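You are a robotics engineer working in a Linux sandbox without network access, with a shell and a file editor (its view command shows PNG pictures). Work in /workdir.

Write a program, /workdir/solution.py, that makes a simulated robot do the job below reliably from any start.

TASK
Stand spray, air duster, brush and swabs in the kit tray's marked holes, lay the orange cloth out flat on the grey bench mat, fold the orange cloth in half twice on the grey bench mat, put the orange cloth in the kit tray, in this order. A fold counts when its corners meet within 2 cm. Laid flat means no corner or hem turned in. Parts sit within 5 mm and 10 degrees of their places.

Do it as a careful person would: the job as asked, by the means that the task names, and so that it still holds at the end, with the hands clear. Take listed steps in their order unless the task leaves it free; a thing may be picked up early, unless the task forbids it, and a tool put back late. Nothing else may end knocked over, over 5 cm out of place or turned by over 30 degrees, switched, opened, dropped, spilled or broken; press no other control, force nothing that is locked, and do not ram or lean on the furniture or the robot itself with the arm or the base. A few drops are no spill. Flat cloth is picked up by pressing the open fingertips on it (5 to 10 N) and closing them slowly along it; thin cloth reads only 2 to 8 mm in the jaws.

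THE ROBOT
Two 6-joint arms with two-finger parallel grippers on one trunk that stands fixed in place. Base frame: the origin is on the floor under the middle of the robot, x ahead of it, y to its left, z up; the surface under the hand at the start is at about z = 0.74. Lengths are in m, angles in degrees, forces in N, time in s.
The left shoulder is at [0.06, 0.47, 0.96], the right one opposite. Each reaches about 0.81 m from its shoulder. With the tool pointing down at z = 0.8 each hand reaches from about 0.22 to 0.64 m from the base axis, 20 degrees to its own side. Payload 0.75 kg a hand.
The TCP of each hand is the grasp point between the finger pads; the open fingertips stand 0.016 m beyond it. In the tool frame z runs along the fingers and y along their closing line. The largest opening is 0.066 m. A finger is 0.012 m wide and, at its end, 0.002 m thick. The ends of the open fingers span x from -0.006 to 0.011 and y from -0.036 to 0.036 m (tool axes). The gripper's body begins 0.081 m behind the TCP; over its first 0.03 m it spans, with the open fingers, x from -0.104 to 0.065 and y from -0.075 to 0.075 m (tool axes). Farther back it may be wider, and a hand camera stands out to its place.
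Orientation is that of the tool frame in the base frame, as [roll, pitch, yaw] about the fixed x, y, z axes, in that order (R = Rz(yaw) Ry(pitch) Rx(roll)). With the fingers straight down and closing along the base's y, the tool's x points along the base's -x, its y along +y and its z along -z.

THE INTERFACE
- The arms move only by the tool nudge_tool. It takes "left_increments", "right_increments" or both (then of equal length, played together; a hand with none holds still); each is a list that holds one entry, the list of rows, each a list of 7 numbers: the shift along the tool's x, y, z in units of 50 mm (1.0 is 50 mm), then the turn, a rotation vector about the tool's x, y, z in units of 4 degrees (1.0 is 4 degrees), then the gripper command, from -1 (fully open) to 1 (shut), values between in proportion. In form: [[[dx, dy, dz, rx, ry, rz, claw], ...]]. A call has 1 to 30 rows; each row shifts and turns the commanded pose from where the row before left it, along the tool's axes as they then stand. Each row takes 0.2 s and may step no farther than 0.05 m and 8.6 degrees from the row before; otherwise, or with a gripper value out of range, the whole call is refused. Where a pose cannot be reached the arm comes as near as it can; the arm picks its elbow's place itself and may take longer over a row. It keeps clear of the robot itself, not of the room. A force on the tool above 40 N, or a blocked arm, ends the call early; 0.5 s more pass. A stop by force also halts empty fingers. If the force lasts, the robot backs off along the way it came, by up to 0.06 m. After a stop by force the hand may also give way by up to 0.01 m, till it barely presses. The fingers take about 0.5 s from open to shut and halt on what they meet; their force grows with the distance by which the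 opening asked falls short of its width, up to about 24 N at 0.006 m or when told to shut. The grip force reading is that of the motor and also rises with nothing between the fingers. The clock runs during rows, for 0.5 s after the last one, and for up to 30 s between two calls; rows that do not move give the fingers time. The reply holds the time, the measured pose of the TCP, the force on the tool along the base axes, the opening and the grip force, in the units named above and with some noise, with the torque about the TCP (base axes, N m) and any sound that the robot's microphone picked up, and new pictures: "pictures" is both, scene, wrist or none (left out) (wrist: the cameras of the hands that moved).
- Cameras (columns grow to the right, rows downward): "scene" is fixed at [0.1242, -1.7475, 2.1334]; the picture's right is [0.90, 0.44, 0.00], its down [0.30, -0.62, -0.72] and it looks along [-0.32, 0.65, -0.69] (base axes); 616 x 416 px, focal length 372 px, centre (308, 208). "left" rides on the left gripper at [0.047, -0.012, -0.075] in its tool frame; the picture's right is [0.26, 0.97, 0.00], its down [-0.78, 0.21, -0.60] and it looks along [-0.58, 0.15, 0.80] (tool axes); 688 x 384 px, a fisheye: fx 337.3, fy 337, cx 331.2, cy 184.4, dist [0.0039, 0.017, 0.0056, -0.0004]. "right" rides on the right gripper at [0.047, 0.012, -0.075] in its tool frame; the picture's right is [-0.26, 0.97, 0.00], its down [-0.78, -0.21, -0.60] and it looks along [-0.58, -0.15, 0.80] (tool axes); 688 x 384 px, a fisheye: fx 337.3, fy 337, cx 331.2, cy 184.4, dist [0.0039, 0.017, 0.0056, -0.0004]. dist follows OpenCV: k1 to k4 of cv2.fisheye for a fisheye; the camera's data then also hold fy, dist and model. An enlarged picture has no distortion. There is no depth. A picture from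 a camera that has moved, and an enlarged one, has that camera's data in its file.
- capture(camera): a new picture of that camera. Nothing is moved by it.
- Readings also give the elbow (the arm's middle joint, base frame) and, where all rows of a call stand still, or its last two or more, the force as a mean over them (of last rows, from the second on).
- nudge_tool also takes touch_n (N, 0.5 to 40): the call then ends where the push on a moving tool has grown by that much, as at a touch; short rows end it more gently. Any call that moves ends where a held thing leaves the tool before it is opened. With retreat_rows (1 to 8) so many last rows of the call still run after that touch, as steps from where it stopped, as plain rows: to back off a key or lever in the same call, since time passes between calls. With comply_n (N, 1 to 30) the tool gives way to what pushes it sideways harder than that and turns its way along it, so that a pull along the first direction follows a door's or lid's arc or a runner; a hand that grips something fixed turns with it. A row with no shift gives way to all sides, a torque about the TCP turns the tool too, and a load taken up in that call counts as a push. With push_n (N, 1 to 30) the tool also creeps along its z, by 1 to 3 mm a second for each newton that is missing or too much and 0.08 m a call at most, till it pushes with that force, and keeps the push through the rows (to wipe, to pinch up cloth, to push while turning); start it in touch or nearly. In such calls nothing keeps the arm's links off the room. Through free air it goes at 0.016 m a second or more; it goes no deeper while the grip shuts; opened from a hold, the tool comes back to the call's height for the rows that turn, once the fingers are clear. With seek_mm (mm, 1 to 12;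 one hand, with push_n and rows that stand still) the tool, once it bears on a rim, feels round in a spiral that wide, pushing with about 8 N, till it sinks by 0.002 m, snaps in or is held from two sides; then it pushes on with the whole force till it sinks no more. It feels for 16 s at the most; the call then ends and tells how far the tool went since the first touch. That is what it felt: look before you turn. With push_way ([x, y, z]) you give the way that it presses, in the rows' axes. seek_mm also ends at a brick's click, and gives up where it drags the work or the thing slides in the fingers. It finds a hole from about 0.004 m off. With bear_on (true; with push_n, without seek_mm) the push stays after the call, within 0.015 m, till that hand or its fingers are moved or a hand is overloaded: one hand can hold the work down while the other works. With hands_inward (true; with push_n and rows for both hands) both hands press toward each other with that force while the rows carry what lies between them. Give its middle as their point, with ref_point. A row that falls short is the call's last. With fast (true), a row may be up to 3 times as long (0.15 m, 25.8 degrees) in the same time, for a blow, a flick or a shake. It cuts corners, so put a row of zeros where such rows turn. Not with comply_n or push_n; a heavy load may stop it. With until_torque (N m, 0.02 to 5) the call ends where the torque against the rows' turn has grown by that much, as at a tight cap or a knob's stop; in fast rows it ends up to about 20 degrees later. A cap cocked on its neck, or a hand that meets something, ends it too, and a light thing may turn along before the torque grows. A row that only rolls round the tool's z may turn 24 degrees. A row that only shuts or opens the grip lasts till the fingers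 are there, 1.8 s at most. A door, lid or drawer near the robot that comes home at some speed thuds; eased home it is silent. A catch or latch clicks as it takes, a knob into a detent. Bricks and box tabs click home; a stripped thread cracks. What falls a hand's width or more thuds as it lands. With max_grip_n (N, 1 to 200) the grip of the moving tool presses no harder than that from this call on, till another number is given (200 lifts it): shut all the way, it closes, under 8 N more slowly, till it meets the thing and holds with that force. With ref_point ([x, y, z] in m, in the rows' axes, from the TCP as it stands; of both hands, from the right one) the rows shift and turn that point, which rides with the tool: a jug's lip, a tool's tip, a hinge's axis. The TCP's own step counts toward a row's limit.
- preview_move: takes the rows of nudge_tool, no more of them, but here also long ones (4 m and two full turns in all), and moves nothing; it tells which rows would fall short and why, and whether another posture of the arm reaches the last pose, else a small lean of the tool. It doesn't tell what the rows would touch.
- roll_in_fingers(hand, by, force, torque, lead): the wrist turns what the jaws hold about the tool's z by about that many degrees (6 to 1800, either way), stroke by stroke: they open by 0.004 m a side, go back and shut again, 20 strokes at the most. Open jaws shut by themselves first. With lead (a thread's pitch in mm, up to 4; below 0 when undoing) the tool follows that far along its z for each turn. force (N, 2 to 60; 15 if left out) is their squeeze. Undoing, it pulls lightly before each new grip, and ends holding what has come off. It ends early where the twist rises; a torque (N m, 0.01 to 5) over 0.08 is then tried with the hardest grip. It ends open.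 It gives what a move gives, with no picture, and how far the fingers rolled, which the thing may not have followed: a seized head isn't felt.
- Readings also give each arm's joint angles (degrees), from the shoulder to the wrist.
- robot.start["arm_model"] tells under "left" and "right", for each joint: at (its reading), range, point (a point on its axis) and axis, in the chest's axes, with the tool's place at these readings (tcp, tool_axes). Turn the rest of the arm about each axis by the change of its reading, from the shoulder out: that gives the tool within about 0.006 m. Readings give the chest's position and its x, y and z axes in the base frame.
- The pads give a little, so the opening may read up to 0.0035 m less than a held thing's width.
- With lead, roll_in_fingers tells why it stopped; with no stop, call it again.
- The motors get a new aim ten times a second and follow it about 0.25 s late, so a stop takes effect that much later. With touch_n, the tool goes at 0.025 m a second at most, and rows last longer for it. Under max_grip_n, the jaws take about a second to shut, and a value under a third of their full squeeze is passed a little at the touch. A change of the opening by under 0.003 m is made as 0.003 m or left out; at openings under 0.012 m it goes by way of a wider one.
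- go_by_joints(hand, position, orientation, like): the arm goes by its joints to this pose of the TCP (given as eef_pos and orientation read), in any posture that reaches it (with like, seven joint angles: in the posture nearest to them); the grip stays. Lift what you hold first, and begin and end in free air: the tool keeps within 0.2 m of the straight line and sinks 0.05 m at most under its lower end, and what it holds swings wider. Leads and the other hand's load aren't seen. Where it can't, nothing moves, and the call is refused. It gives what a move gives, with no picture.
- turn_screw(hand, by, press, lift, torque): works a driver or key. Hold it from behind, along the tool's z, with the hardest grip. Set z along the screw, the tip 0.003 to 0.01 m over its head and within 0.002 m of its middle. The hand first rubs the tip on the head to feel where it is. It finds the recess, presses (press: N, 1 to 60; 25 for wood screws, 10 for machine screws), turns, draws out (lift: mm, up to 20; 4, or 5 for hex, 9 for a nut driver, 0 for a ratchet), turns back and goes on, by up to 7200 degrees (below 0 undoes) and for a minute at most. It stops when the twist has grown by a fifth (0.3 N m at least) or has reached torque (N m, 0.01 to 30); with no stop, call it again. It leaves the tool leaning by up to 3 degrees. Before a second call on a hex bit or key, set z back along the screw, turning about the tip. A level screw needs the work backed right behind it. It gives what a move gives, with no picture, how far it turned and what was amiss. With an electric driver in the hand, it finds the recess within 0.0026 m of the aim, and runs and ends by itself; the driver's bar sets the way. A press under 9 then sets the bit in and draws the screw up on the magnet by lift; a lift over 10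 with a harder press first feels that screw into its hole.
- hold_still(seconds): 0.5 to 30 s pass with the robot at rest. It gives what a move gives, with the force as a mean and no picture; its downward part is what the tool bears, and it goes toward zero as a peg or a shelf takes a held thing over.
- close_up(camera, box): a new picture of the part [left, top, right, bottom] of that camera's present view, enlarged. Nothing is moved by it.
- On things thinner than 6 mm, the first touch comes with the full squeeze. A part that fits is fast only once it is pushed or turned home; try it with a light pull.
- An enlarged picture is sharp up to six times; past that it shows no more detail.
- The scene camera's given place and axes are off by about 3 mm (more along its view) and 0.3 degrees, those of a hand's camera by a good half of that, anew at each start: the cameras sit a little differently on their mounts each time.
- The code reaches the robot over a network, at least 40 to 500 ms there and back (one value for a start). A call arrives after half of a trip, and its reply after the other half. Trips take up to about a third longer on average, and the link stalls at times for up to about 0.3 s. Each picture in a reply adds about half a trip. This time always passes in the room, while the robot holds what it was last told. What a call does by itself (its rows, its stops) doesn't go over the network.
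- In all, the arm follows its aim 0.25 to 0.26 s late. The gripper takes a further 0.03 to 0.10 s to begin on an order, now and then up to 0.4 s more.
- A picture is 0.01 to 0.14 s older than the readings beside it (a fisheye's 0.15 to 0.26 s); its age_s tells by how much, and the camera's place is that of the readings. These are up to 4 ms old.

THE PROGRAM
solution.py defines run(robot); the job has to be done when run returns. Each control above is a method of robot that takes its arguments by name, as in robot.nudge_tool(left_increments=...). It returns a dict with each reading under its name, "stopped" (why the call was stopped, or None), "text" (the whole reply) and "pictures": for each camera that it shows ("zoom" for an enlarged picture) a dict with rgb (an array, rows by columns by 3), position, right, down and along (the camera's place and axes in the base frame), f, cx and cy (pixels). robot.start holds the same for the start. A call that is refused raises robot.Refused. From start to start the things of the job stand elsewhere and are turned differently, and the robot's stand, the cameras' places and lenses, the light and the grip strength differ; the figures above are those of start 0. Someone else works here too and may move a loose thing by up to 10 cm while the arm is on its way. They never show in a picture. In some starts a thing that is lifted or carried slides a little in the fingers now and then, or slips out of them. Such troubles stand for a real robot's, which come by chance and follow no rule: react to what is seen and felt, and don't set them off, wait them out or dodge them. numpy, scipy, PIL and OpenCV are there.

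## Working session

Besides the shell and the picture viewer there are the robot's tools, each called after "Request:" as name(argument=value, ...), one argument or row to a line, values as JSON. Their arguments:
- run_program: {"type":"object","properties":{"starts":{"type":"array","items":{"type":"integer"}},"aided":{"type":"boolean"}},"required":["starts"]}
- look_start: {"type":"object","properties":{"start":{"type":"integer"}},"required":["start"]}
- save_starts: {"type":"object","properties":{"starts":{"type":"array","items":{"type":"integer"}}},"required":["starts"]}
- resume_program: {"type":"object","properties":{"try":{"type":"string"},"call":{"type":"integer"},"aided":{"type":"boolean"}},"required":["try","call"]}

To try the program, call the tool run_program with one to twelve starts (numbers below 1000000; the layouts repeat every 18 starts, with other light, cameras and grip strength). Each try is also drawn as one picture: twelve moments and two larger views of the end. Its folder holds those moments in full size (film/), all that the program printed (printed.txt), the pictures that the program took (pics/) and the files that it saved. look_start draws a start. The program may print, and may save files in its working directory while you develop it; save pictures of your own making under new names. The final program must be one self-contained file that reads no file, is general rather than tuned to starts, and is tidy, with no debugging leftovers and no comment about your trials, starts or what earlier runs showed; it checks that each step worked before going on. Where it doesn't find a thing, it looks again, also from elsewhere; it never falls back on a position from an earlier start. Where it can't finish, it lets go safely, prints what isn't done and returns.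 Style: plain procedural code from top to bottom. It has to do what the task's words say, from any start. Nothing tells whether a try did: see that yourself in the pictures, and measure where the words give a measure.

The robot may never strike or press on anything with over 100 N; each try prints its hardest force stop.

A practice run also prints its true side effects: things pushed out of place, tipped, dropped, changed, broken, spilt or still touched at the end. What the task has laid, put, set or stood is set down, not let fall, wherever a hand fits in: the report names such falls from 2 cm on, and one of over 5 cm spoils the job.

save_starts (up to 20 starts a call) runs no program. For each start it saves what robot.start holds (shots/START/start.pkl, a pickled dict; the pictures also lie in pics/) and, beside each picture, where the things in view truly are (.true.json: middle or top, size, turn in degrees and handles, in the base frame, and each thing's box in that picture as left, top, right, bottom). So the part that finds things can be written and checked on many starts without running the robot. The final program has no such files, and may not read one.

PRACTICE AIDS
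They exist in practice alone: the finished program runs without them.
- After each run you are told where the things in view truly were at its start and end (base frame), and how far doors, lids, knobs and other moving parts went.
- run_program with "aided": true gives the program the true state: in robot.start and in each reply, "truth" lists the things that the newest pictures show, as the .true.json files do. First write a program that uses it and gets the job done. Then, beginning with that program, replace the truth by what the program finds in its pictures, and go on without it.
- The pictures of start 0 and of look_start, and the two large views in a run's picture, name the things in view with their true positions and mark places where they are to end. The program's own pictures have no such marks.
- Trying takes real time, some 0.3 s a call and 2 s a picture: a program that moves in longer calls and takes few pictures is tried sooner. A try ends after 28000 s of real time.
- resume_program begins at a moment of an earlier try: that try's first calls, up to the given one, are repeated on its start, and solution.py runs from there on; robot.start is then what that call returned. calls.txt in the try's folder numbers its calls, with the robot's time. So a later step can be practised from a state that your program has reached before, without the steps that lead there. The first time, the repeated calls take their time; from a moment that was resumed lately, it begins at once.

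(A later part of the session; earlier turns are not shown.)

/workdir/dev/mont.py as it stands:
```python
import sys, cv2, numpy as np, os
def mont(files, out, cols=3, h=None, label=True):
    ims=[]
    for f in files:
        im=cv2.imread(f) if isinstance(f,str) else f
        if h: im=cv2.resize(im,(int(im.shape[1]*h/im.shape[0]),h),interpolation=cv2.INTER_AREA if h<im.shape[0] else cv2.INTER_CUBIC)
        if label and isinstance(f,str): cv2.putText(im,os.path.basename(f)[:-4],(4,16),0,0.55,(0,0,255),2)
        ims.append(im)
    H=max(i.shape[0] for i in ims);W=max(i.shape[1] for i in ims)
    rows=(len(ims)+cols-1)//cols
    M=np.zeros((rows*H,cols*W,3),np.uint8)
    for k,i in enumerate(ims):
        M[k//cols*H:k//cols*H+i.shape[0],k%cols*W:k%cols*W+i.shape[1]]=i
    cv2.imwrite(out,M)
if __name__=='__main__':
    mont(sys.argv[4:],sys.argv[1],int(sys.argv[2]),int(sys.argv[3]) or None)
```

View /workdir/dev/m.png

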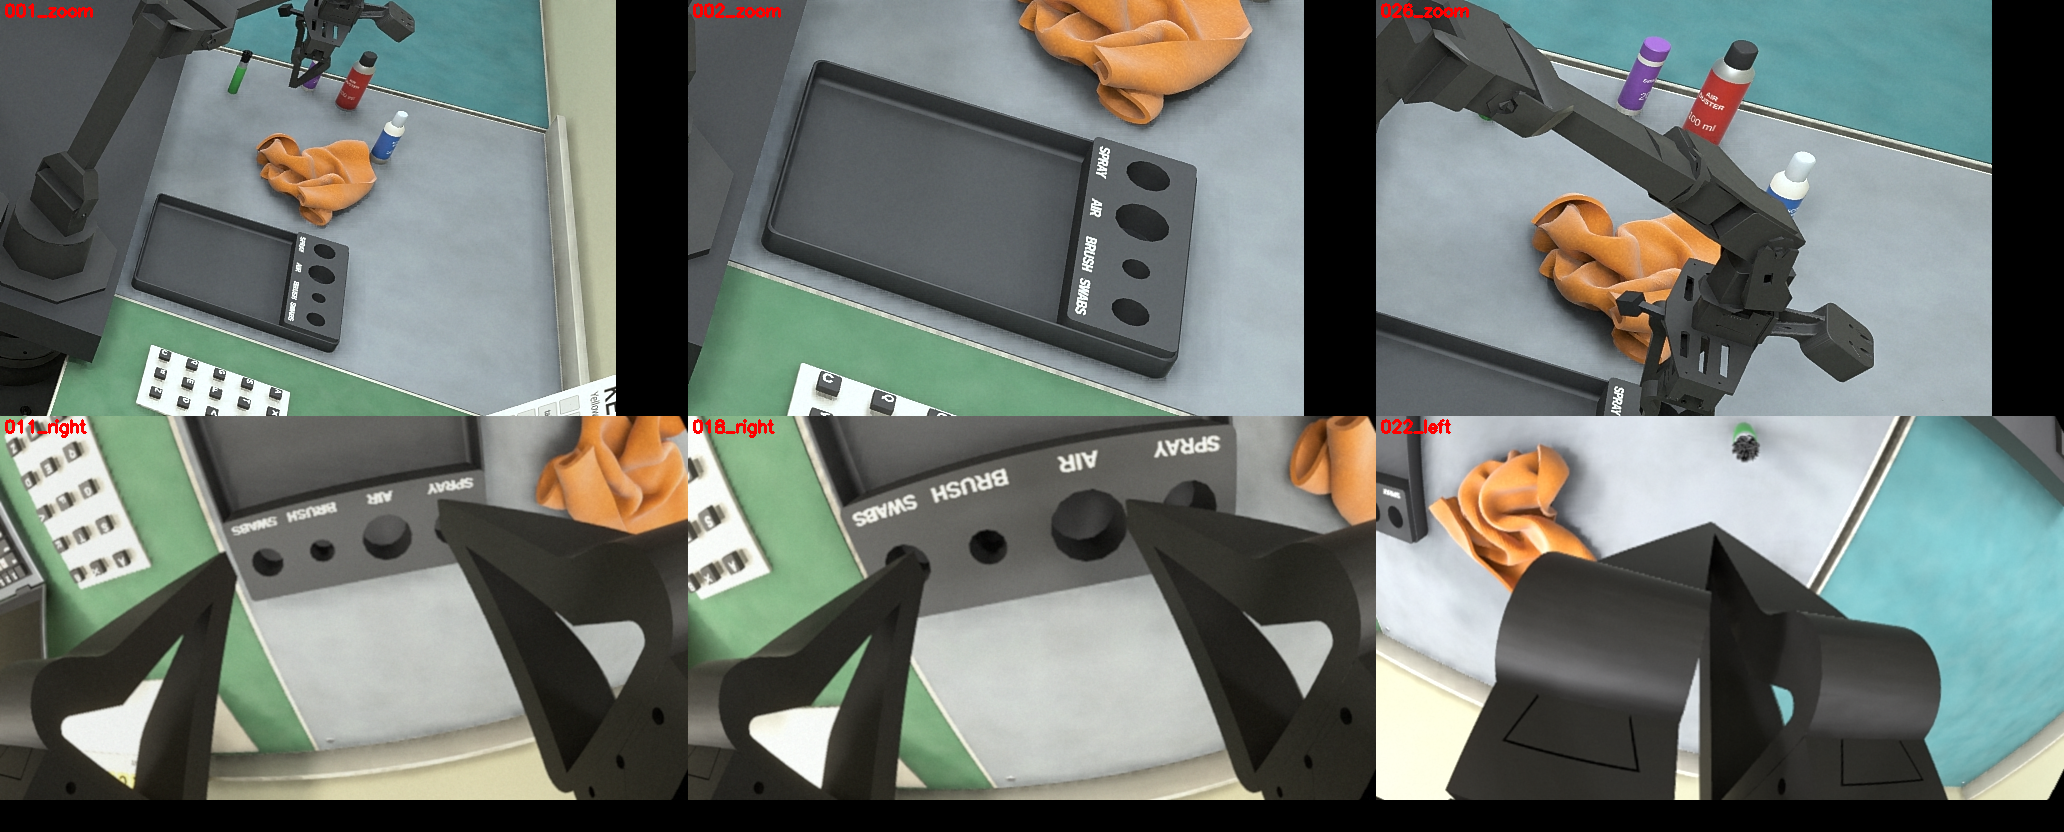

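View /workdir/dev/m2.png

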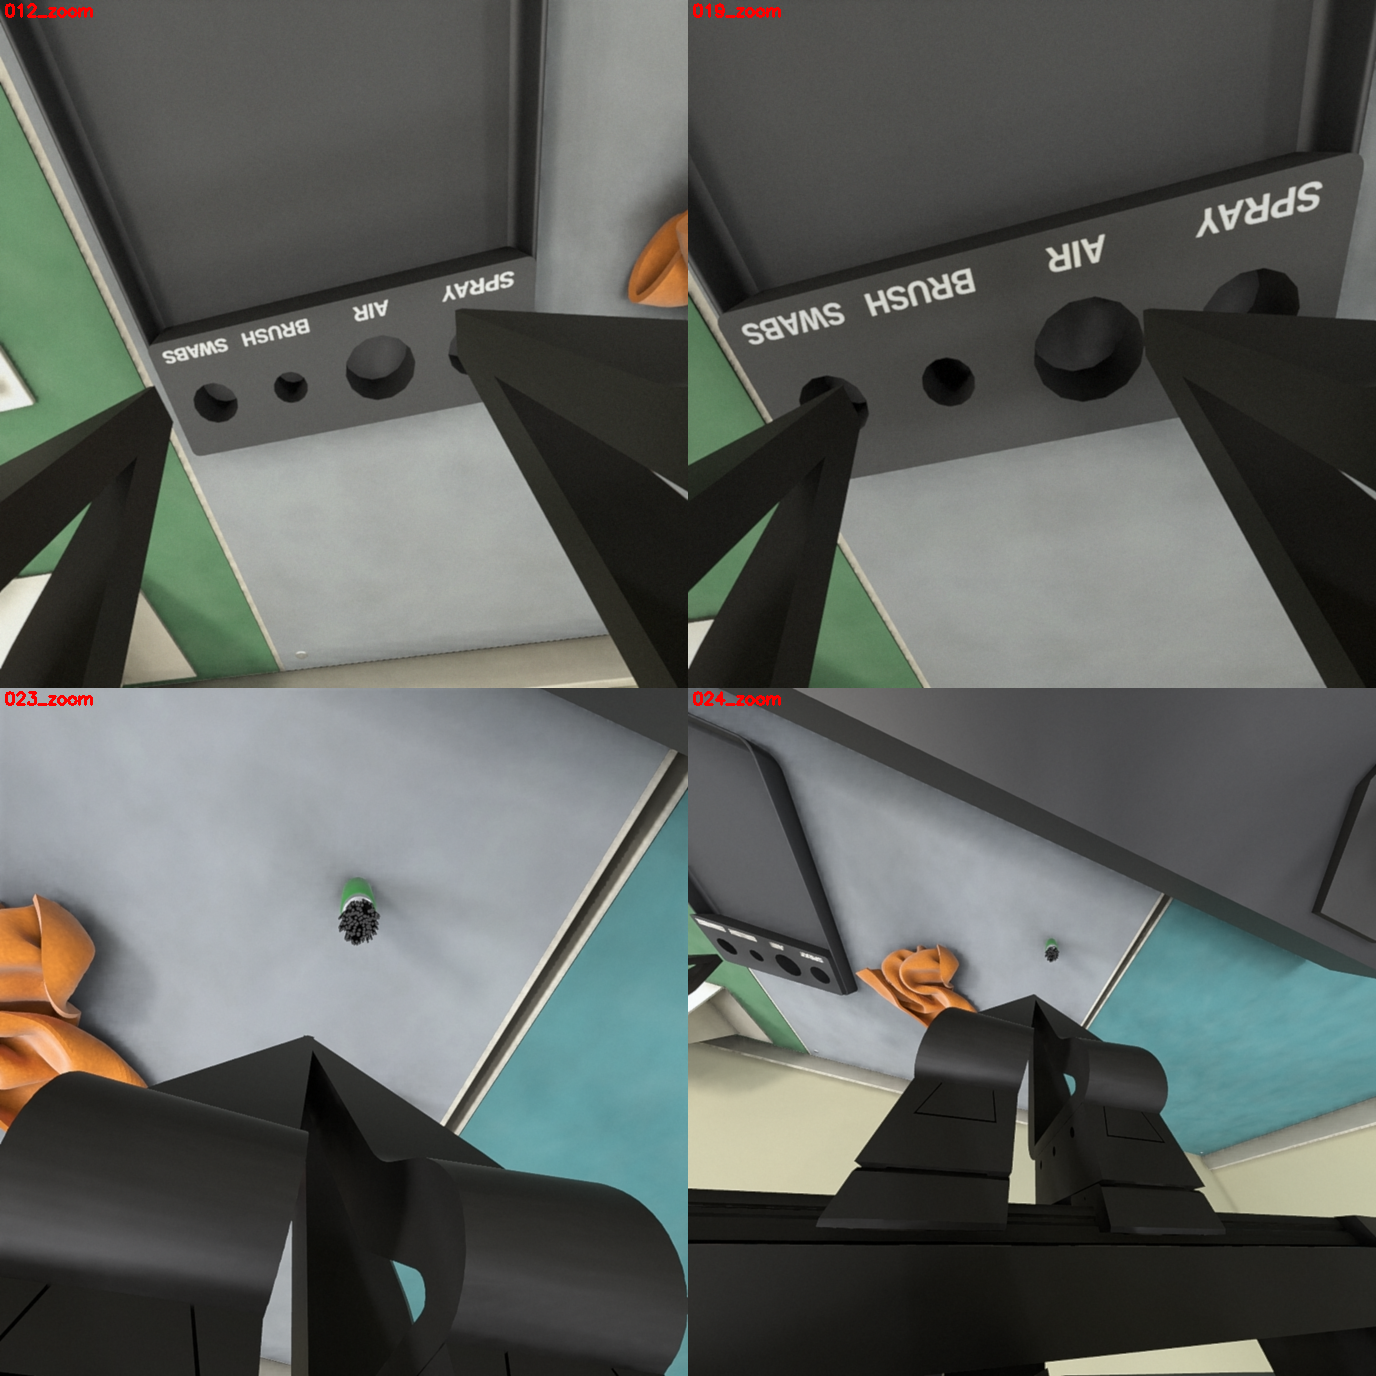

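```bash
cd /workdir
cat > dev/base0.py <<'E'
import time, os, pickle
import numpy as np
from scipy.spatial.transform import Rotation as Rot
DOWN = np.diag([-1., 1., -1.])
CMD = {}
CLAW = {'left': -1., 'right': -1.}
LOG = []
def pose(r, h):
    return np.array(r[h+'_eef_pos'], float), Rot.from_euler('xyz', r[h+'_orientation'], degrees=True).as_matrix()
def rz(a): return Rot.from_euler('z', a, degrees=True).as_matrix()
def ry(a): return Rot.from_euler('y', a, degrees=True).as_matrix()
def rx(a): return Rot.from_euler('x', a, degrees=True).as_matrix()
def nrows(p0, R0, p1, R1, step, turn):
    rv = Rot.from_matrix(R0.T @ R1).as_rotvec()
    return int(max(1, np.ceil(np.linalg.norm(p1-p0)/step), np.ceil(np.degrees(np.linalg.norm(rv))/turn)))
def rows_to(p0, R0, p1, R1, claw, n):
    rv = Rot.from_matrix(R0.T @ R1).as_rotvec()
    rows = []
    for i in range(n):
        R = R0 @ Rot.from_rotvec(rv*i/n).as_matrix()
        rows.append([*(R.T@(p1-p0)/n/0.05), *(np.degrees(rv)/n/4), claw])
    return [[float(v) for v in r] for r in rows]
def init(robot):
    for h in ('left', 'right'):
        CMD[h] = pose(robot.start, h)
def go(robot, step=0.04, turn=7.0, rest=1, kw={}, **t):
    n = max(nrows(*CMD[h], np.array(v[0], float), v[1], step, turn) for h, v in t.items())
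    rows = {h: rows_to(*CMD[h], np.array(v[0], float), v[1], CLAW[h], n) + [[0,0,0,0,0,0,CLAW[h]]]*rest for h, v in t.items()}
    for i in range(0, n+rest, 30):
        r = robot.nudge_tool(**{h+'_increments': [v[i:i+30]] for h, v in rows.items()}, **kw)
        if r['stopped']:
            print('STOP', r['stopped'], '|', r['text'][:200].replace('\n', ' '))
            break
    for h, v in t.items():
        CMD[h] = (np.array(v[0], float), v[1]) if not r['stopped'] else pose(r, h)
    return r
def slim(r):
    return {k: v for k, v in r.items() if k not in ('pictures',)}
def cloth(r):
    for t in r.get('truth', []):
        if t['name'] == 'orange cloth':
            return t
def reach(h, p, R):
    S = np.array([0.06, 0.47 if h == 'left' else -0.47, 0.96])
    return np.linalg.norm(np.array(p) - 0.1997*R[:, 2] - S)
E
cat dev/base0.py - > solution.py <<'E'
def run(robot):
    init(robot)
    rng = np.random.default_rng(1)
    park = {'left': ([0.30, 0.45, 1.05], DOWN), 'right': ([0.30, -0.45, 1.05], DOWN)}
    go(robot, **park)
    data = [('start', slim(robot.start), None)]
    z = robot.capture(camera='scene')
    for h, s in (('right', -1), ('left', 1)):
        k = 0
        while k < 26:
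            p = np.array([rng.uniform(0.28, 0.6), s*rng.uniform(-0.15, 0.33), rng.uniform(0.92, 1.08)])
            R = rz(rng.uniform(-50, 50)) @ ry(rng.uniform(-30, 20)) @ rx(rng.uniform(-20, 20)) @ DOWN
            if not 0.3 < reach(h, p, R) < 0.58: continue
            r = go(robot, rest=2, **{h: (p, R)})
            if 'short' in r['text']: print(r['text'])
            z = robot.close_up(camera=h, box=[50, 0, 620, 100])
            data.append((h, slim(r), z['pictures']['zoom'], (p, R), z['truth']))
            print(h, np.round(p, 3), np.round(pose(r, h)[0]-p, 4), np.round(Rot.from_matrix(pose(r, h)[1]@R.T).as_rotvec(degrees=True), 1), r[h+'_wrist_force'], r[h+'_joint angles'])
            k += 1
        go(robot, **{h: park[h]})
    pickle.dump(data, open('cal.pkl', 'wb'))
E
```

```text
(no output)
```

Request:
run_program(
  starts=[0,6,15],
  aided=true,
)

```text
start 0: the program ran to its end; ended at 140 s after 108 calls; force stops 0; side effects: none; picture: runs/004_start0/film.png
truly, at the start (base frame, m): screen spray bottle middle [0.547, 0.112, 0.795], turned 65.0 degrees; air duster can middle [0.482, 0.249, 0.802], turned -32.0 degrees; keyboard brush middle [0.28, 0.198, 0.788], turned -90.0 degrees; swab tube middle [0.412, 0.275, 0.783], turned 47.0 degrees; orange cloth middle [0.438, -0.013, 0.761], its own corners [[0.341, 0.014, 0.764], [0.435, -0.032, 0.743], [0.41, -0.093, 0.793], [0.514, 0.125, 0.743]], 30% lying open; grey bench mat top [0.484, -0.048, 0.74], turned -90.0 degrees; kit tray top [0.315, -0.29, 0.744], turned -90.0 degrees; kit tray middle [0.355, -0.29, 0.757], turned -90.0 degrees
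truly, at the end (base frame, m): screen spray bottle middle [0.547, 0.112, 0.795], turned 65.0 degrees; air duster can middle [0.482, 0.249, 0.802], turned -32.0 degrees; keyboard brush middle [0.28, 0.198, 0.788], turned -90.0 degrees; swab tube middle [0.412, 0.275, 0.783], turned 47.0 degrees; orange cloth middle [0.438, -0.013, 0.761], its own corners [[0.341, 0.014, 0.764], [0.435, -0.032, 0.743], [0.41, -0.093, 0.793], [0.514, 0.125, 0.743]], 30% lying open; grey bench mat top [0.484, -0.048, 0.74], turned -90.0 degrees; kit tray top [0.315, -0.29, 0.744], turned -90.0 degrees; key cap middle [0.315, -0.527, 0.757], turned -90.0 degrees; key cap middle [0.275, -0.527, 0.757], turned 0.0 degrees; key cap middle [0.355, -0.527, 0.757], turned -90.0 degrees; key cap middle [0.315, -0.565, 0.757], turned -90.0 degrees; key cap middle [0.275, -0.565, 0.757], turned -90.0 degrees; key cap middle [0.395, -0.527, 0.757], turned -90.0 degrees; key cap middle [0.355, -0.565, 0.757], turned 0.0 degrees; key cap middle [0.395, -0.565, 0.757], turned -90.0 degrees; key cap middle [0.315, -0.603, 0.757], turned -90.0 degrees
0021] [-0.1 -0.4  0.2] [-1.9, 3.3, -1.0] [56.1, 22.3, 0.0, 70.9, -3.6, 70.4, 22.3]
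left [0.431 0.234 1.023] [ 0.0004  0.0006 -0.004 ] [ 0.1  0.2 -0.1] [-1.9, -0.1, -0.9] [24.6, 19.1, 0.0, 73.8, 17.4, 92.5, 32.2]
left [0.313 0.039 0.942] [-0.0025  0.0011 -0.0032] [ 0.6 -0.  -0.3] [-1.8, 2.7, -0.4] [57.7, 21.2, 0.0, 85.3, 6.0, 60.3, 60.3]
left [0.333 0.289 0.945] [ 0.0025 -0.0016 -0.0014] [ 0.   0.3 -0.4] [1.8, -1.7, -0.8] [39.6, -7.5, 0.0, 122.8, -12.7, 54.3, 70.7]
left [0.457 0.294 0.92 ] [-0.0015 -0.0018 -0.0005] [-0.4  0.   0.1] [-3.2, 1.3, -1.2] [22.6, 23.0, 0.0, 85.5, 3.5, 78.1, -11.8]
left [0.372 0.312 0.962] [ 0.0021 -0.001  -0.0025] [-0.1  0.3 -0.1] [2.9, -1.1, -1.2] [23.8, 14.9, 0.0, 92.3, 5.3, 93.4, 42.7]
left [0.346 0.12  1.044] [-0.0018 -0.0015 -0.0052] [ 0.9  0.7 -0.1] [0.4, -0.1, -1.7] [45.1, 9.0, 0.0, 84.6, 14.3, 73.5, 87.2]
left [0.533 0.174 0.987] [-0.0007  0.      0.0021] [-0.1  0.1  0.2] [-0.7, 0.9, 1.2] [33.7, 25.0, 0.0, 71.5, -5.4, 60.5, -10.0]
left [0.307 0.    0.961] [0.0028 0.0005 0.0018] [ 0.3 -0.4 -0.2] [-0.9, 3.9, -1.7] [66.6, 24.8, 0.0, 76.3, -13.8, 63.0, 93.7]
left [0.324 0.054 1.006] [ 0.0009 -0.0007 -0.0001] [ 0.2 -0.3  0.2] [-3.2, 3.9, -1.8] [57.7, 28.1, 0.0, 60.2, -0.4, 91.6, 51.5]
left [0.412 0.18  0.973] [ 0.0017 -0.0019 -0.0034] [0.8 0.6 0.1] [3.4, -1.7, 1.1] [33.2, 17.5, 0.0, 85.2, 15.4, 73.0, 40.9]
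left [0.384 0.303 1.075] [ 0.001   0.0002 -0.003 ] [0.  0.5 0.2] [-0.8, 0.3, -1.2] [41.3, 8.3, 0.0, 82.6, -27.4, 103.0, 90.8]
left [0.337 0.245 0.968] [ 0.0006 -0.0007 -0.0004] [ 0.2 -0.1  0.3] [2.2, -2.0, 0.2] [41.0, -7.3, 0.0, 118.0, -4.1, 53.1, 55.5]
left [0.419 0.268 0.981] [-0.0024 -0.0003 -0.0009] [-0.1 -0.2  0.1] [-2.7, 1.5, -1.8] [21.8, 17.9, 0.0, 83.4, 16.1, 89.8, 22.2]
left [0.556 0.292 1.07 ] [-0.0003 -0.0015 -0.0004] [-0.5  0.4  0.1] [-2.7, 1.8, -0.8] [14.0, 27.4, 0.0, 51.3, 15.7, 89.7, 23.8]
left [0.313 0.101 1.057] [ 0.0029 -0.0046 -0.0015] [-0.  -0.1  0. ] [0.5, -0.4, -0.1] [63.1, 0.7, 0.0, 95.9, -20.4, 57.9, 60.2]
left [0.35  0.138 1.005] [-0.     -0.001   0.0022] [-0.3 -0.4  0. ] [-1.5, 2.7, 0.2] [53.2, 22.4, 0.0, 70.1, -9.3, 95.8, 47.5]
left [0.35  0.089 0.936] [0.0037 0.     0.0003] [-0.1 -0.5 -0.1] [-3.1, 4.2, -1.6] [54.1, 44.8, 0.0, 47.0, -4.2, 109.6, 53.0]
left [0.536 0.278 1.076] [-0.0009  0.001  -0.0157] [0.1 1.7 0.4] [-0.3, -1.2, -0.9] [16.2, 19.2, 0.0, 66.6, 15.3, 78.0, 0.2]
left [0.42  0.237 0.958] [ 0.0012 -0.0009 -0.0057] [ 0.   0.4 -0.2] [2.6, -1.9, 0.0] [28.1, 11.3, 0.0, 97.3, 11.7, 64.0, 59.0]

start 6: the program ran to its end; ended at 136 s after 108 calls; force stops 0; side effects: none; picture: runs/004_start6/film.png
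truly, at the start (base frame, m): screen spray bottle middle [0.33, 0.199, 0.795], turned -167.0 degrees; air duster can middle [0.64, 0.088, 0.802], turned -39.0 degrees; keyboard brush middle [0.441, 0.181, 0.788], turned -93.0 degrees; swab tube middle [0.494, 0.214, 0.783], turned 85.0 degrees; orange cloth middle [0.451, -0.015, 0.761], its own corners [[0.361, 0.016, 0.746], [0.441, -0.041, 0.743], [0.429, -0.088, 0.793], [0.532, 0.122, 0.743]], 29% lying open; grey bench mat top [0.534, -0.048, 0.74], turned -90.0 degrees; kit tray top [0.365, -0.29, 0.744], turned -90.0 degrees; kit tray middle [0.405, -0.29, 0.757], turned -90.0 degrees
truly, at the end (base frame, m): screen spray bottle middle [0.33, 0.199, 0.795], turned -167.0 degrees; air duster can middle [0.64, 0.088, 0.802], turned -39.0 degrees; keyboard brush middle [0.441, 0.181, 0.788], turned -93.0 degrees; swab tube middle [0.494, 0.214, 0.783], turned 85.0 degrees; orange cloth middle [0.451, -0.015, 0.761], its own corners [[0.361, 0.016, 0.746], [0.441, -0.041, 0.743], [0.429, -0.088, 0.793], [0.532, 0.122, 0.743]], 29% lying open; grey bench mat top [0.534, -0.048, 0.74], turned -90.0 degrees; kit tray top [0.365, -0.29, 0.744], turned -90.0 degrees; key cap middle [0.325, -0.527, 0.757], turned 0.0 degrees; key cap middle [0.365, -0.527, 0.757], turned -90.0 degrees; key cap middle [0.325, -0.565, 0.757], turned -90.0 degrees; key cap middle [0.405, -0.527, 0.757], turned -90.0 degrees; key cap middle [0.365, -0.565, 0.757], turned -90.0 degrees; key cap middle [0.325, -0.603, 0.757], turned -90.0 degrees; key cap middle [0.405, -0.565, 0.757], turned 0.0 degrees; key cap middle [0.445, -0.527, 0.757], turned -90.0 degrees; key cap middle [0.365, -0.603, 0.757], turned -90.0 degrees
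8  0.0007] [ 0.5 -0.3  0.2] [-3.5, 3.5, -2.3] [56.2, 22.9, 0.0, 70.1, -3.8, 71.1, 22.3]
left [0.431 0.234 1.023] [ 0.001   0.001  -0.0028] [0.2 0.  0. ] [-1.4, 0.7, -1.2] [24.6, 19.2, 0.0, 73.5, 17.1, 92.7, 32.3]
left [0.313 0.039 0.942] [-0.0016  0.0038 -0.0011] [ 0.7 -0.  -0.1] [-2.5, 2.9, -0.8] [57.4, 20.9, 0.0, 85.5, 5.9, 60.7, 60.4]
left [0.333 0.289 0.945] [ 0.0008 -0.0012 -0.0005] [ 0.1  0.1 -0.1] [1.8, -2.3, 0.3] [40.0, -7.8, 0.0, 123.1, -13.2, 54.5, 71.6]
left [0.457 0.294 0.92 ] [-0.0009 -0.0007  0.0016] [-0.  -0.2  0.4] [-4.1, 2.6, -1.1] [22.6, 22.8, 0.0, 85.4, 3.0, 78.4, -11.4]
left [0.372 0.312 0.962] [ 0.0029 -0.0016 -0.0041] [ 0.2  0.4 -0.6] [3.0, -2.2, -0.8] [24.0, 15.3, 0.0, 92.0, 5.1, 93.4, 42.5]
left [0.346 0.12  1.044] [-0.0027  0.0022 -0.0112] [ 1.2  1.  -0.3] [0.9, 0.2, -1.4] [44.8, 8.7, 0.0, 86.0, 14.4, 72.9, 86.5]
left [0.533 0.174 0.987] [-0.0021  0.0011  0.0002] [0.2 0.2 0.4] [-3.3, 2.1, -1.1] [33.8, 24.9, 0.0, 71.9, -5.8, 60.4, -9.5]
left [0.307 0.    0.961] [-0.0001  0.0021 -0.0012] [ 0.7 -0.4 -0.2] [-0.3, 3.3, -0.7] [66.9, 24.6, 0.0, 77.1, -14.1, 62.8, 94.1]
left [0.324 0.054 1.006] [ 0.      0.0006 -0.0012] [ 0.3 -0.3  0.3] [-2.2, 3.7, -1.3] [57.8, 27.8, 0.0, 60.9, -0.4, 91.2, 51.6]
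left [0.412 0.18  0.973] [ 0.0029 -0.0001 -0.0073] [1.  0.6 0.2] [4.3, -2.9, 0.2] [33.0, 17.7, 0.0, 85.6, 15.3, 72.5, 40.7]
left [0.384 0.303 1.075] [ 0.0011  0.     -0.0048] [0.3 0.6 0.2] [-0.1, -0.2, -1.7] [41.3, 8.4, 0.0, 82.8, -27.5, 102.9, 91.0]
left [0.337 0.245 0.968] [ 0.0009 -0.0008 -0.0014] [ 0.4 -0.2  0.6] [2.2, -2.9, -0.3] [41.2, -7.1, 0.0, 118.0, -4.6, 53.0, 56.4]
left [0.419 0.268 0.981] [-0.0017  0.0009  0.0012] [-0.2 -0.3  0.4] [-3.6, 0.8, -0.9] [21.6, 17.8, 0.0, 83.1, 16.2, 90.1, 22.2]
left [0.556 0.292 1.07 ] [-0.0018 -0.0004  0.0008] [-0.   0.2  0.2] [-5.0, 2.0, -2.4] [14.1, 26.9, 0.0, 51.8, 15.2, 89.6, 23.9]
left [0.313 0.101 1.057] [ 0.0021 -0.0011 -0.0032] [ 0.6 -0.4  0.1] [1.4, -2.0, 0.9] [63.2, 0.3, 0.0, 96.6, -21.0, 58.1, 60.4]
left [0.35  0.138 1.005] [-0.0004  0.0012  0.0005] [ 0.2 -0.4  0.1] [-3.1, 3.7, -1.1] [53.1, 22.2, 0.0, 70.6, -9.6, 95.7, 47.6]
left [0.35  0.089 0.936] [0.0021 0.0003 0.0008] [ 0.3 -0.5 -0.1] [-3.7, 4.9, -2.2] [54.3, 44.7, 0.0, 47.2, -4.4, 109.8, 53.3]
left [0.536 0.278 1.076] [ 0.0007  0.0019 -0.0086] [0.3 1.2 0.8] [-2.2, 0.8, -1.7] [16.2, 19.2, 0.0, 65.2, 14.7, 78.8, 0.8]
left [0.42  0.237 0.958] [ 0.0012  0.001  -0.0038] [ 0.5  0.3 -0.2] [3.4, -1.8, 0.3] [28.0, 11.1, 0.0, 97.2, 11.3, 64.4, 59.0]

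start 15: the program ran to its end; ended at 160 s after 108 calls; force stops 0; side effects: none; picture: runs/004_start15/film.png
truly, at the start (base frame, m): screen spray bottle middle [0.586, 0.384, 0.795], turned 99.0 degrees; air duster can middle [0.646, 0.276, 0.802], turned -20.0 degrees; keyboard brush middle [0.421, 0.257, 0.788], turned -70.0 degrees; swab tube middle [0.287, 0.373, 0.783], turned 10.0 degrees; orange cloth middle [0.393, 0.093, 0.761], its own corners [[0.308, 0.158, 0.745], [0.378, 0.067, 0.743], [0.352, 0.034, 0.775], [0.463, 0.199, 0.743]], 29% lying open; grey bench mat top [0.534, 0.052, 0.74], turned -90.0 degrees; kit tray top [0.365, -0.19, 0.744], turned -90.0 degrees; kit tray middle [0.405, -0.19, 0.757], turned -90.0 degrees; key cap middle [0.325, -0.427, 0.757], turned 0.0 degrees; key cap middle [0.365, -0.427, 0.757], turned -90.0 degrees; key cap middle [0.405, -0.427, 0.757], turned -90.0 degrees; key cap middle [0.445, -0.427, 0.757], turned -90.0 degrees; key cap middle [0.325, -0.465, 0.757], turned -90.0 degrees; key cap middle [0.365, -0.465, 0.757], turned -90.0 degrees
truly, at the end (base frame, m): screen spray bottle middle [0.586, 0.384, 0.795], turned 99.0 degrees; air duster can middle [0.646, 0.276, 0.802], turned -20.0 degrees; keyboard brush middle [0.421, 0.257, 0.788], turned -70.0 degrees; swab tube middle [0.287, 0.373, 0.783], turned 10.0 degrees; orange cloth middle [0.393, 0.093, 0.761], its own corners [[0.308, 0.158, 0.745], [0.378, 0.067, 0.743], [0.352, 0.034, 0.775], [0.463, 0.199, 0.743]], 29% lying open; grey bench mat top [0.534, 0.052, 0.74], turned -90.0 degrees; kit tray top [0.365, -0.19, 0.744], turned -90.0 degrees; key cap middle [0.325, -0.465, 0.757], turned -90.0 degrees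; key cap middle [0.325, -0.427, 0.757], turned 0.0 degrees; key cap middle [0.325, -0.503, 0.757], turned -90.0 degrees; key cap middle [0.365, -0.465, 0.757], turned -90.0 degrees; key cap middle [0.365, -0.427, 0.757], turned -90.0 degrees; key cap middle [0.365, -0.503, 0.757], turned -90.0 degrees; key cap middle [0.405, -0.465, 0.757], turned 0.0 degrees; key cap middle [0.405, -0.427, 0.757], turned -90.0 degrees; key cap middle [0.405, -0.503, 0.757], turned 180.0 degrees
 0.002  -0.0002] [ 0.5 -0.1  0.3] [-1.3, 2.6, -1.6] [55.9, 23.3, 0.0, 69.6, -3.6, 71.3, 22.2]
left [0.431 0.234 1.023] [-0.0007  0.0017 -0.0044] [ 0.3  0.4 -0.2] [-1.4, 0.7, -2.0] [24.6, 19.2, 0.0, 73.7, 17.2, 92.9, 32.1]
left [0.313 0.039 0.942] [-0.0019  0.0034 -0.0022] [ 0.8  0.2 -0.2] [-1.4, 2.3, -0.3] [57.4, 21.1, 0.0, 85.3, 6.0, 60.9, 60.3]
left [0.333 0.289 0.945] [-0.     -0.0005 -0.0018] [ 0.5  0.3 -0.4] [1.6, -1.7, 0.1] [40.1, -7.7, 0.0, 123.2, -13.2, 54.6, 71.4]
left [0.457 0.294 0.92 ] [-0.0015 -0.0011 -0.0003] [-0.  -0.1  0.2] [-3.7, 1.0, -0.8] [22.6, 22.9, 0.0, 85.6, 3.1, 78.1, -11.6]
left [0.372 0.312 0.962] [ 0.0023 -0.0011 -0.0042] [ 0.2  0.3 -0.2] [2.9, -0.9, -0.5] [23.9, 15.1, 0.0, 92.3, 5.1, 93.3, 42.8]
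left [0.346 0.12  1.044] [-0.0014  0.0015 -0.0123] [ 1.5  1.2 -0. ] [0.3, -0.2, -1.7] [44.8, 9.3, 0.0, 85.4, 14.2, 73.3, 87.0]
left [0.533 0.174 0.987] [-0.0023  0.0021 -0.0006] [0.7 0.6 0.4] [-2.3, 2.4, -0.6] [33.8, 25.2, 0.0, 71.5, -5.8, 61.1, -9.8]
left [0.307 0.    0.961] [ 0.0011  0.0017 -0.0024] [ 0.7 -0.4 -0.1] [-2.1, 3.5, -0.7] [66.8, 24.9, 0.0, 76.9, -14.0, 62.8, 94.1]
left [0.324 0.054 1.006] [ 0.0007 -0.0002 -0.0015] [ 0.5 -0.5  0.1] [-2.7, 3.3, -1.7] [57.8, 28.2, 0.0, 60.4, -0.7, 91.6, 51.4]
left [0.412 0.18  0.973] [ 0.0034  0.0011 -0.0086] [0.9 0.8 0.6] [4.7, -2.5, -0.5] [32.8, 17.7, 0.0, 86.0, 15.4, 72.2, 40.8]
left [0.384 0.303 1.075] [ 0.0009 -0.0007 -0.0079] [0.7 0.6 0.1] [-1.0, -0.1, -2.1] [41.5, 8.7, 0.0, 83.2, -27.7, 102.7, 91.3]
left [0.337 0.245 0.968] [ 0.0012 -0.0023 -0.0022] [0.7 0.2 0.4] [2.1, -2.3, 0.1] [41.3, -6.6, 0.0, 117.6, -4.6, 53.4, 56.1]
left [0.419 0.268 0.981] [-0.0019 -0.      0.    ] [ 0.2 -0.1  0.2] [-2.6, 0.8, -2.1] [21.8, 18.0, 0.0, 82.9, 16.0, 90.3, 22.5]
left [0.556 0.292 1.07 ] [-0.0018  0.0009  0.0001] [0.  0.3 0. ] [-4.4, 1.3, -2.0] [14.0, 26.9, 0.0, 52.0, 15.2, 89.6, 23.6]
left [0.313 0.101 1.057] [ 0.0009 -0.0011 -0.0053] [0.9 0.  0.3] [1.3, -3.1, 0.8] [63.3, 0.5, 0.0, 96.6, -20.9, 58.4, 60.7]
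left [0.35  0.138 1.005] [-0.0014  0.0012 -0.0004] [ 0.1 -0.3  0.1] [-2.7, 2.7, -1.8] [53.2, 22.1, 0.0, 71.0, -9.5, 95.5, 47.8]
left [0.35  0.089 0.936] [ 0.0018  0.002  -0.0003] [ 0.4 -0.3  0.2] [-3.3, 4.7, -1.4] [54.2, 44.5, 0.0, 47.8, -4.3, 109.6, 53.4]
left [0.536 0.278 1.076] [-0.0014  0.0028 -0.0129] [0.5 2.  0.5] [0.6, 0.2, -0.9] [16.1, 19.3, 0.0, 65.8, 14.8, 79.1, 0.5]
left [0.42  0.237 0.958] [ 0.0014  0.0006 -0.0043] [0.7 0.7 0.2] [3.6, -1.0, 0.5] [28.0, 11.4, 0.0, 96.9, 11.2, 64.8, 59.7]
```

```bash
cd /workdir; ls runs; cut -c1-200 runs/*4_start0/printed.txt | head -60
```

```text
002_start8
003_start0
004_start0
004_start15
004_start6
right [ 0.444 -0.306  0.943] [-0.0045 -0.0021 -0.0021] [ 0.1  0.5 -0.2] [-2.9, 0.1, -0.6] [21.7, 5.5, 0.0, 107.8, 3.8, 52.8, -24.5]
right [ 0.386 -0.228  0.969] [-0.0032 -0.0012  0.0006] [0.3 0.3 0.1] [-2.2, -2.1, -1.0] [46.5, 3.1, 0.0, 107.1, -23.3, 59.9, 61.9]
right [0.345 0.024 1.04 ] [-0.0009  0.0011  0.0003] [-0.3 -0.2  0. ] [-2.3, -4.9, -2.0] [61.4, 31.4, 0.0, 50.3, -3.5, 78.7, 82.3]
right [ 0.588 -0.198  1.007] [-0.0021 -0.0015 -0.0007] [ 0.1  0.7 -0.5] [-2.1, -0.9, -0.9] [28.6, 29.2, 0.0, 62.8, -4.6, 60.4, 49.0]
right [ 0.293 -0.104  0.993] [ 0.0016  0.002  -0.0059] [-0.5  0.   0.1] [2.0, 2.9, 0.0] [58.1, 7.2, 0.0, 96.0, -1.3, 63.1, 102.3]
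right [ 0.327 -0.243  1.029] [ 0.0002  0.0015 -0.0025] [ 0.1  0.1 -0.3] [1.8, 1.1, 0.3] [34.9, -14.5, 0.0, 115.2, 11.6, 58.3, -0.1]
right [ 0.349 -0.157  1.049] [-0.0017 -0.0025 -0.0017] [0.  0.1 0.1] [-2.1, -2.7, -0.9] [47.7, -2.1, 0.0, 97.9, -1.2, 61.9, 1.8]
right [ 0.314 -0.154  0.981] [ 0.0017 -0.0032  0.001 ] [-0.  -0.3  0.2] [-1.3, -2.9, -1.7] [51.4, 12.3, 0.0, 89.1, -1.4, 82.2, 28.8]
right [ 0.468 -0.253  1.036] [-0.0029 -0.0003 -0.0014] [0.4 0.3 0.1] [-4.1, -1.8, -2.8] [31.9, 18.8, 0.0, 69.8, -8.6, 90.0, 45.4]
right [ 0.442 -0.227  0.967] [0.0008 0.0013 0.0033] [ 0.6  0.3 -0.2] [0.7, 0.3, 0.1] [38.6, 19.2, 0.0, 82.2, -14.2, 78.2, 15.3]
right [ 0.34  -0.038  0.957] [-0.0007 -0.0014  0.0006] [-0.5  0.1  0.1] [-2.1, -2.2, 0.8] [51.2, 22.2, 0.0, 81.5, 16.9, 62.3, 9.2]
right [ 0.48  -0.183  1.003] [-0.0008  0.0007 -0.0087] [0.  0.9 0.2] [-0.8, -0.5, -1.9] [33.1, 17.2, 0.0, 81.6, 3.9, 61.8, 49.3]
right [ 0.344 -0.324  1.041] [ 0.0017  0.0039 -0.0048] [0.7 0.3 0.1] [2.5, 1.4, 0.7] [28.4, -3.7, 0.0, 99.0, -1.3, 89.3, 42.3]
right [ 0.519 -0.063  0.953] [ 0.001  -0.0065 -0.0033] [-0.3  0.7 -0.2] [-2.8, -4.8, -0.2] [44.1, 35.1, 0.0, 64.0, -11.7, 53.7, 10.5]
right [ 0.396 -0.215  0.924] [ 0.0015  0.0007 -0.0055] [-0.1  0.2  0.3] [2.7, 2.7, -0.7] [41.2, 12.9, 0.0, 101.6, -10.2, 58.9, 51.0]
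right [ 0.304 -0.312  1.006] [ 0.0016  0.0027 -0.0024] [0.2 0.3 0. ] [1.8, 0.7, 0.5] [30.0, -13.6, 0.0, 115.7, 4.8, 74.4, 1.3]
right [0.291 0.06  1.028] [-0.0012 -0.0005  0.0007] [-0.4 -0.3  0.1] [-1.9, -5.3, -2.2] [70.2, 27.2, 0.0, 61.8, -11.6, 65.3, 61.8]
right [ 0.329 -0.095  0.943] [ 0.0015  0.0013 -0.0073] [-0.3  0.3 -0.2] [3.0, 3.8, -0.9] [63.3, 22.1, 0.0, 86.2, -22.6, 71.5, 51.0]
right [0.295 0.066 0.951] [-0.001  -0.0024  0.001 ] [-0.5 -0.1  0.1] [-1.6, -1.5, 0.5] [65.6, 34.5, 0.0, 61.9, 2.3, 64.5, 59.9]
right [ 0.318 -0.023  0.935] [ 0.0013 -0.0004 -0.0079] [-0.9  0.5 -0.1] [1.4, 3.5, -1.0] [67.2, 34.2, 0.0, 67.1, -19.5, 79.3, 62.3]
right [ 0.417 -0.179  0.945] [-0.0007  0.0014 -0.0082] [-0.5  0.8 -0. ] [2.8, 2.9, 0.4] [52.8, 25.1, 0.0, 84.8, -33.4, 77.4, 77.9]
right [ 0.349 -0.049  0.994] [-0.0019 -0.0011 -0.    ] [-0.2 -0.   0. ] [-1.7, -4.5, -1.4] [64.6, 27.5, 0.0, 66.7, -23.6, 82.7, 30.8]
right [ 0.322 -0.036  0.974] [-0.0022 -0.001   0.0012] [-0.1 -0.3  0.3] [-0.9, -3.6, -0.6] [66.5, 30.6, 0.0, 64.1, -19.3, 86.1, 31.5]
right [ 0.494 -0.183  0.946] [ 0.0003  0.002  -0.0038] [0.  0.7 0.3] [1.7, 1.4, 1.1] [42.9, 22.8, 0.0, 86.8, -30.9, 54.7, 100.4]
right [ 0.487 -0.305  0.976] [ 0.0013  0.0029 -0.0051] [ 0.1  0.9 -0.1] [3.9, 1.5, 1.0] [27.4, 6.5, 0.0, 104.1, -19.4, 45.6, 15.9]
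right [ 0.369 -0.114  1.009] [ 0.     -0.0032  0.0008] [-0.2 -0.2  0.3] [-1.9, -2.5, -0.9] [50.9, 16.4, 0.0, 78.1, -5.2, 77.7, 51.3]
left [0.367 0.127 1.049] [-0.0031  0.0007  0.    ] [-0.2 -0.3 -0.3] [-1.5, 2.6, -1.4] [56.8, 14.3, 0.0, 75.6, -19.7, 84.0, 36.0]
left [0.348 0.224 0.964] [-0.0009  0.0004 -0.0038] [ 0.1  0.3 -0.2] [2.2, -1.2, 0.5] [42.2, 1.5, 0.0, 108.0, -3.5, 62.5, 84.3]
left [0.336 0.083 0.98 ] [-0.0013  0.0029  0.0024] [ 0.3 -0.2  0.3] [-1.8, 2.2, -0.8] [53.3, 11.1, 0.0, 92.7, 3.3, 57.5, 63.7]
left [0.331 0.062 0.99 ] [ 0.0002 -0.      0.0004] [-0.1 -0.3 -0.3] [-1.5, 2.9, -1.5] [61.4, 29.8, 0.0, 61.2, -12.5, 92.6, 74.9]
left [0.343 0.079 0.982] [-0.0016 -0.0018 -0.0056] [1.  0.3 0. ] [1.8, -3.8, 0.5] [58.7, 12.8, 0.0, 92.5, -12.8, 55.2, 73.0]
left [0.433 0.157 0.981] [0.0001 0.0014 0.0016] [-0.1 -0.2 -0.4] [-1.7, 3.6, -0.7] [44.1, 20.4, 0.0, 77.7, -10.4, 74.2, 93.8]
left [0.363 0.038 1.005] [-0.0009  0.0028  0.0021] [-0.1 -0.4  0.2] [-1.9, 3.3, -1.0] [56.1, 22.3, 0.0, 70.9, -3.6, 70.4, 22.3]
left [0.431 0.234 1.023] [ 0.0004  0.0006 -0.004 ] [ 0.1  0.2 -0.1] [-1.9, -0.1, -0.9] [24.6, 19.1, 0.0, 73.8, 17.4, 92.5, 32.2]
left [0.313 0.039 0.942] [-0.0025  0.0011 -0.0032] [ 0.6 -0.  -0.3] [-1.8, 2.7, -0.4] [57.7, 21.2, 0.0, 85.3, 6.0, 60.3, 60.3]
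left [0.333 0.289 0.945] [ 0.0025 -0.0016 -0.0014] [ 0.   0.3 -0.4] [1.8, -1.7, -0.8] [39.6, -7.5, 0.0, 122.8, -12.7, 54.3, 70.7]
left [0.457 0.294 0.92 ] [-0.0015 -0.0018 -0.0005] [-0.4  0.   0.1] [-3.2, 1.3, -1.2] [22.6, 23.0, 0.0, 85.5, 3.5, 78.1, -11.8]
left [0.372 0.312 0.962] [ 0.0021 -0.001  -0.0025] [-0.1  0.3 -0.1] [2.9, -1.1, -1.2] [23.8, 14.9, 0.0, 92.3, 5.3, 93.4, 42.7]
left [0.346 0.12  1.044] [-0.0018 -0.0015 -0.0052] [ 0.9  0.7 -0.1] [0.4, -0.1, -1.7] [45.1, 9.0, 0.0, 84.6, 14.3, 73.5, 87.2]
left [0.533 0.174 0.987] [-0.0007  0.      0.0021] [-0.1  0.1  0.2] [-0.7, 0.9, 1.2] [33.7, 25.0, 0.0, 71.5, -5.4, 60.5, -10.0]
left [0.307 0.    0.961] [0.0028 0.0005 0.0018] [ 0.3 -0.4 -0.2] [-0.9, 3.9, -1.7] [66.6, 24.8, 0.0, 76.3, -13.8, 63.0, 93.7]
left [0.324 0.054 1.006] [ 0.0009 -0.0007 -0.0001] [ 0.2 -0.3  0.2] [-3.2, 3.9, -1.8] [57.7, 28.1, 0.0, 60.2, -0.4, 91.6, 51.5]
left [0.412 0.18  0.973] [ 0.0017 -0.0019 -0.0034] [0.8 0.6 0.1] [3.4, -1.7, 1.1] [33.2, 17.5, 0.0, 85.2, 15.4, 73.0, 40.9]
left [0.384 0.303 1.075] [ 0.001   0.0002 -0.003 ] [0.  0.5 0.2] [-0.8, 0.3, -1.2] [41.3, 8.3, 0.0, 82.6, -27.4, 103.0, 90.8]
left [0.337 0.245 0.968] [ 0.0006 -0.0007 -0.0004] [ 0.2 -0.1  0.3] [2.2, -2.0, 0.2] [41.0, -7.3, 0.0, 118.0, -4.1, 53.1, 55.5]
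left [0.419 0.268 0.981] [-0.0024 -0.0003 -0.0009] [-0.1 -0.2  0.1] [-2.7, 1.5, -1.8] [21.8, 17.9, 0.0, 83.4, 16.1, 89.8, 22.2]
left [0.556 0.292 1.07 ] [-0.0003 -0.0015 -0.0004] [-0.5  0.4  0.1] [-2.7, 1.8, -0.8] [14.0, 27.4, 0.0, 51.3, 15.7, 89.7, 23.8]
left [0.313 0.101 1.057] [ 0.0029 -0.0046 -0.0015] [-0.  -0.1  0. ] [0.5, -0.4, -0.1] [63.1, 0.7, 0.0, 95.9, -20.4, 57.9, 60.2]
left [0.35  0.138 1.005] [-0.     -0.001   0.0022] [-0.3 -0.4  0. ] [-1.5, 2.7, 0.2] [53.2, 22.4, 0.0, 70.1, -9.3, 95.8, 47.5]
left [0.35  0.089 0.936] [0.0037 0.     0.0003] [-0.1 -0.5 -0.1] [-3.1, 4.2, -1.6] [54.1, 44.8, 0.0, 47.0, -4.2, 109.6, 53.0]
left [0.536 0.278 1.076] [-0.0009  0.001  -0.0157] [0.1 1.7 0.4] [-0.3, -1.2, -0.9] [16.2, 19.2, 0.0, 66.6, 15.3, 78.0, 0.2]
left [0.42  0.237 0.958] [ 0.0012 -0.0009 -0.0057] [ 0.   0.4 -0.2] [2.6, -1.9, 0.0] [28.1, 11.3, 0.0, 97.3, 11.7, 64.0, 59.0]
```

```bash
cd /workdir; P=runs/004_start6/pics; F=($(ls $P/*zoom.png)); python3 dev/mont.py dev/m.png 3 0 ${F[0]} ${F[3]} ${F[7]} ${F[27]} ${F[34]} ${F[39]}; cat ${F[0]%.png}.json
```

```text
{"position": [0.3846, -0.3408, 1.0026], "right": [-0.4941, 0.8691, 0.0238], "down": [0.5597, 0.297, 0.7736], "along": [0.6653, 0.3955, -0.6332], "f": 273.2, "cx": 336.3, "cy": 491.1, "age_s": 0.173}
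```

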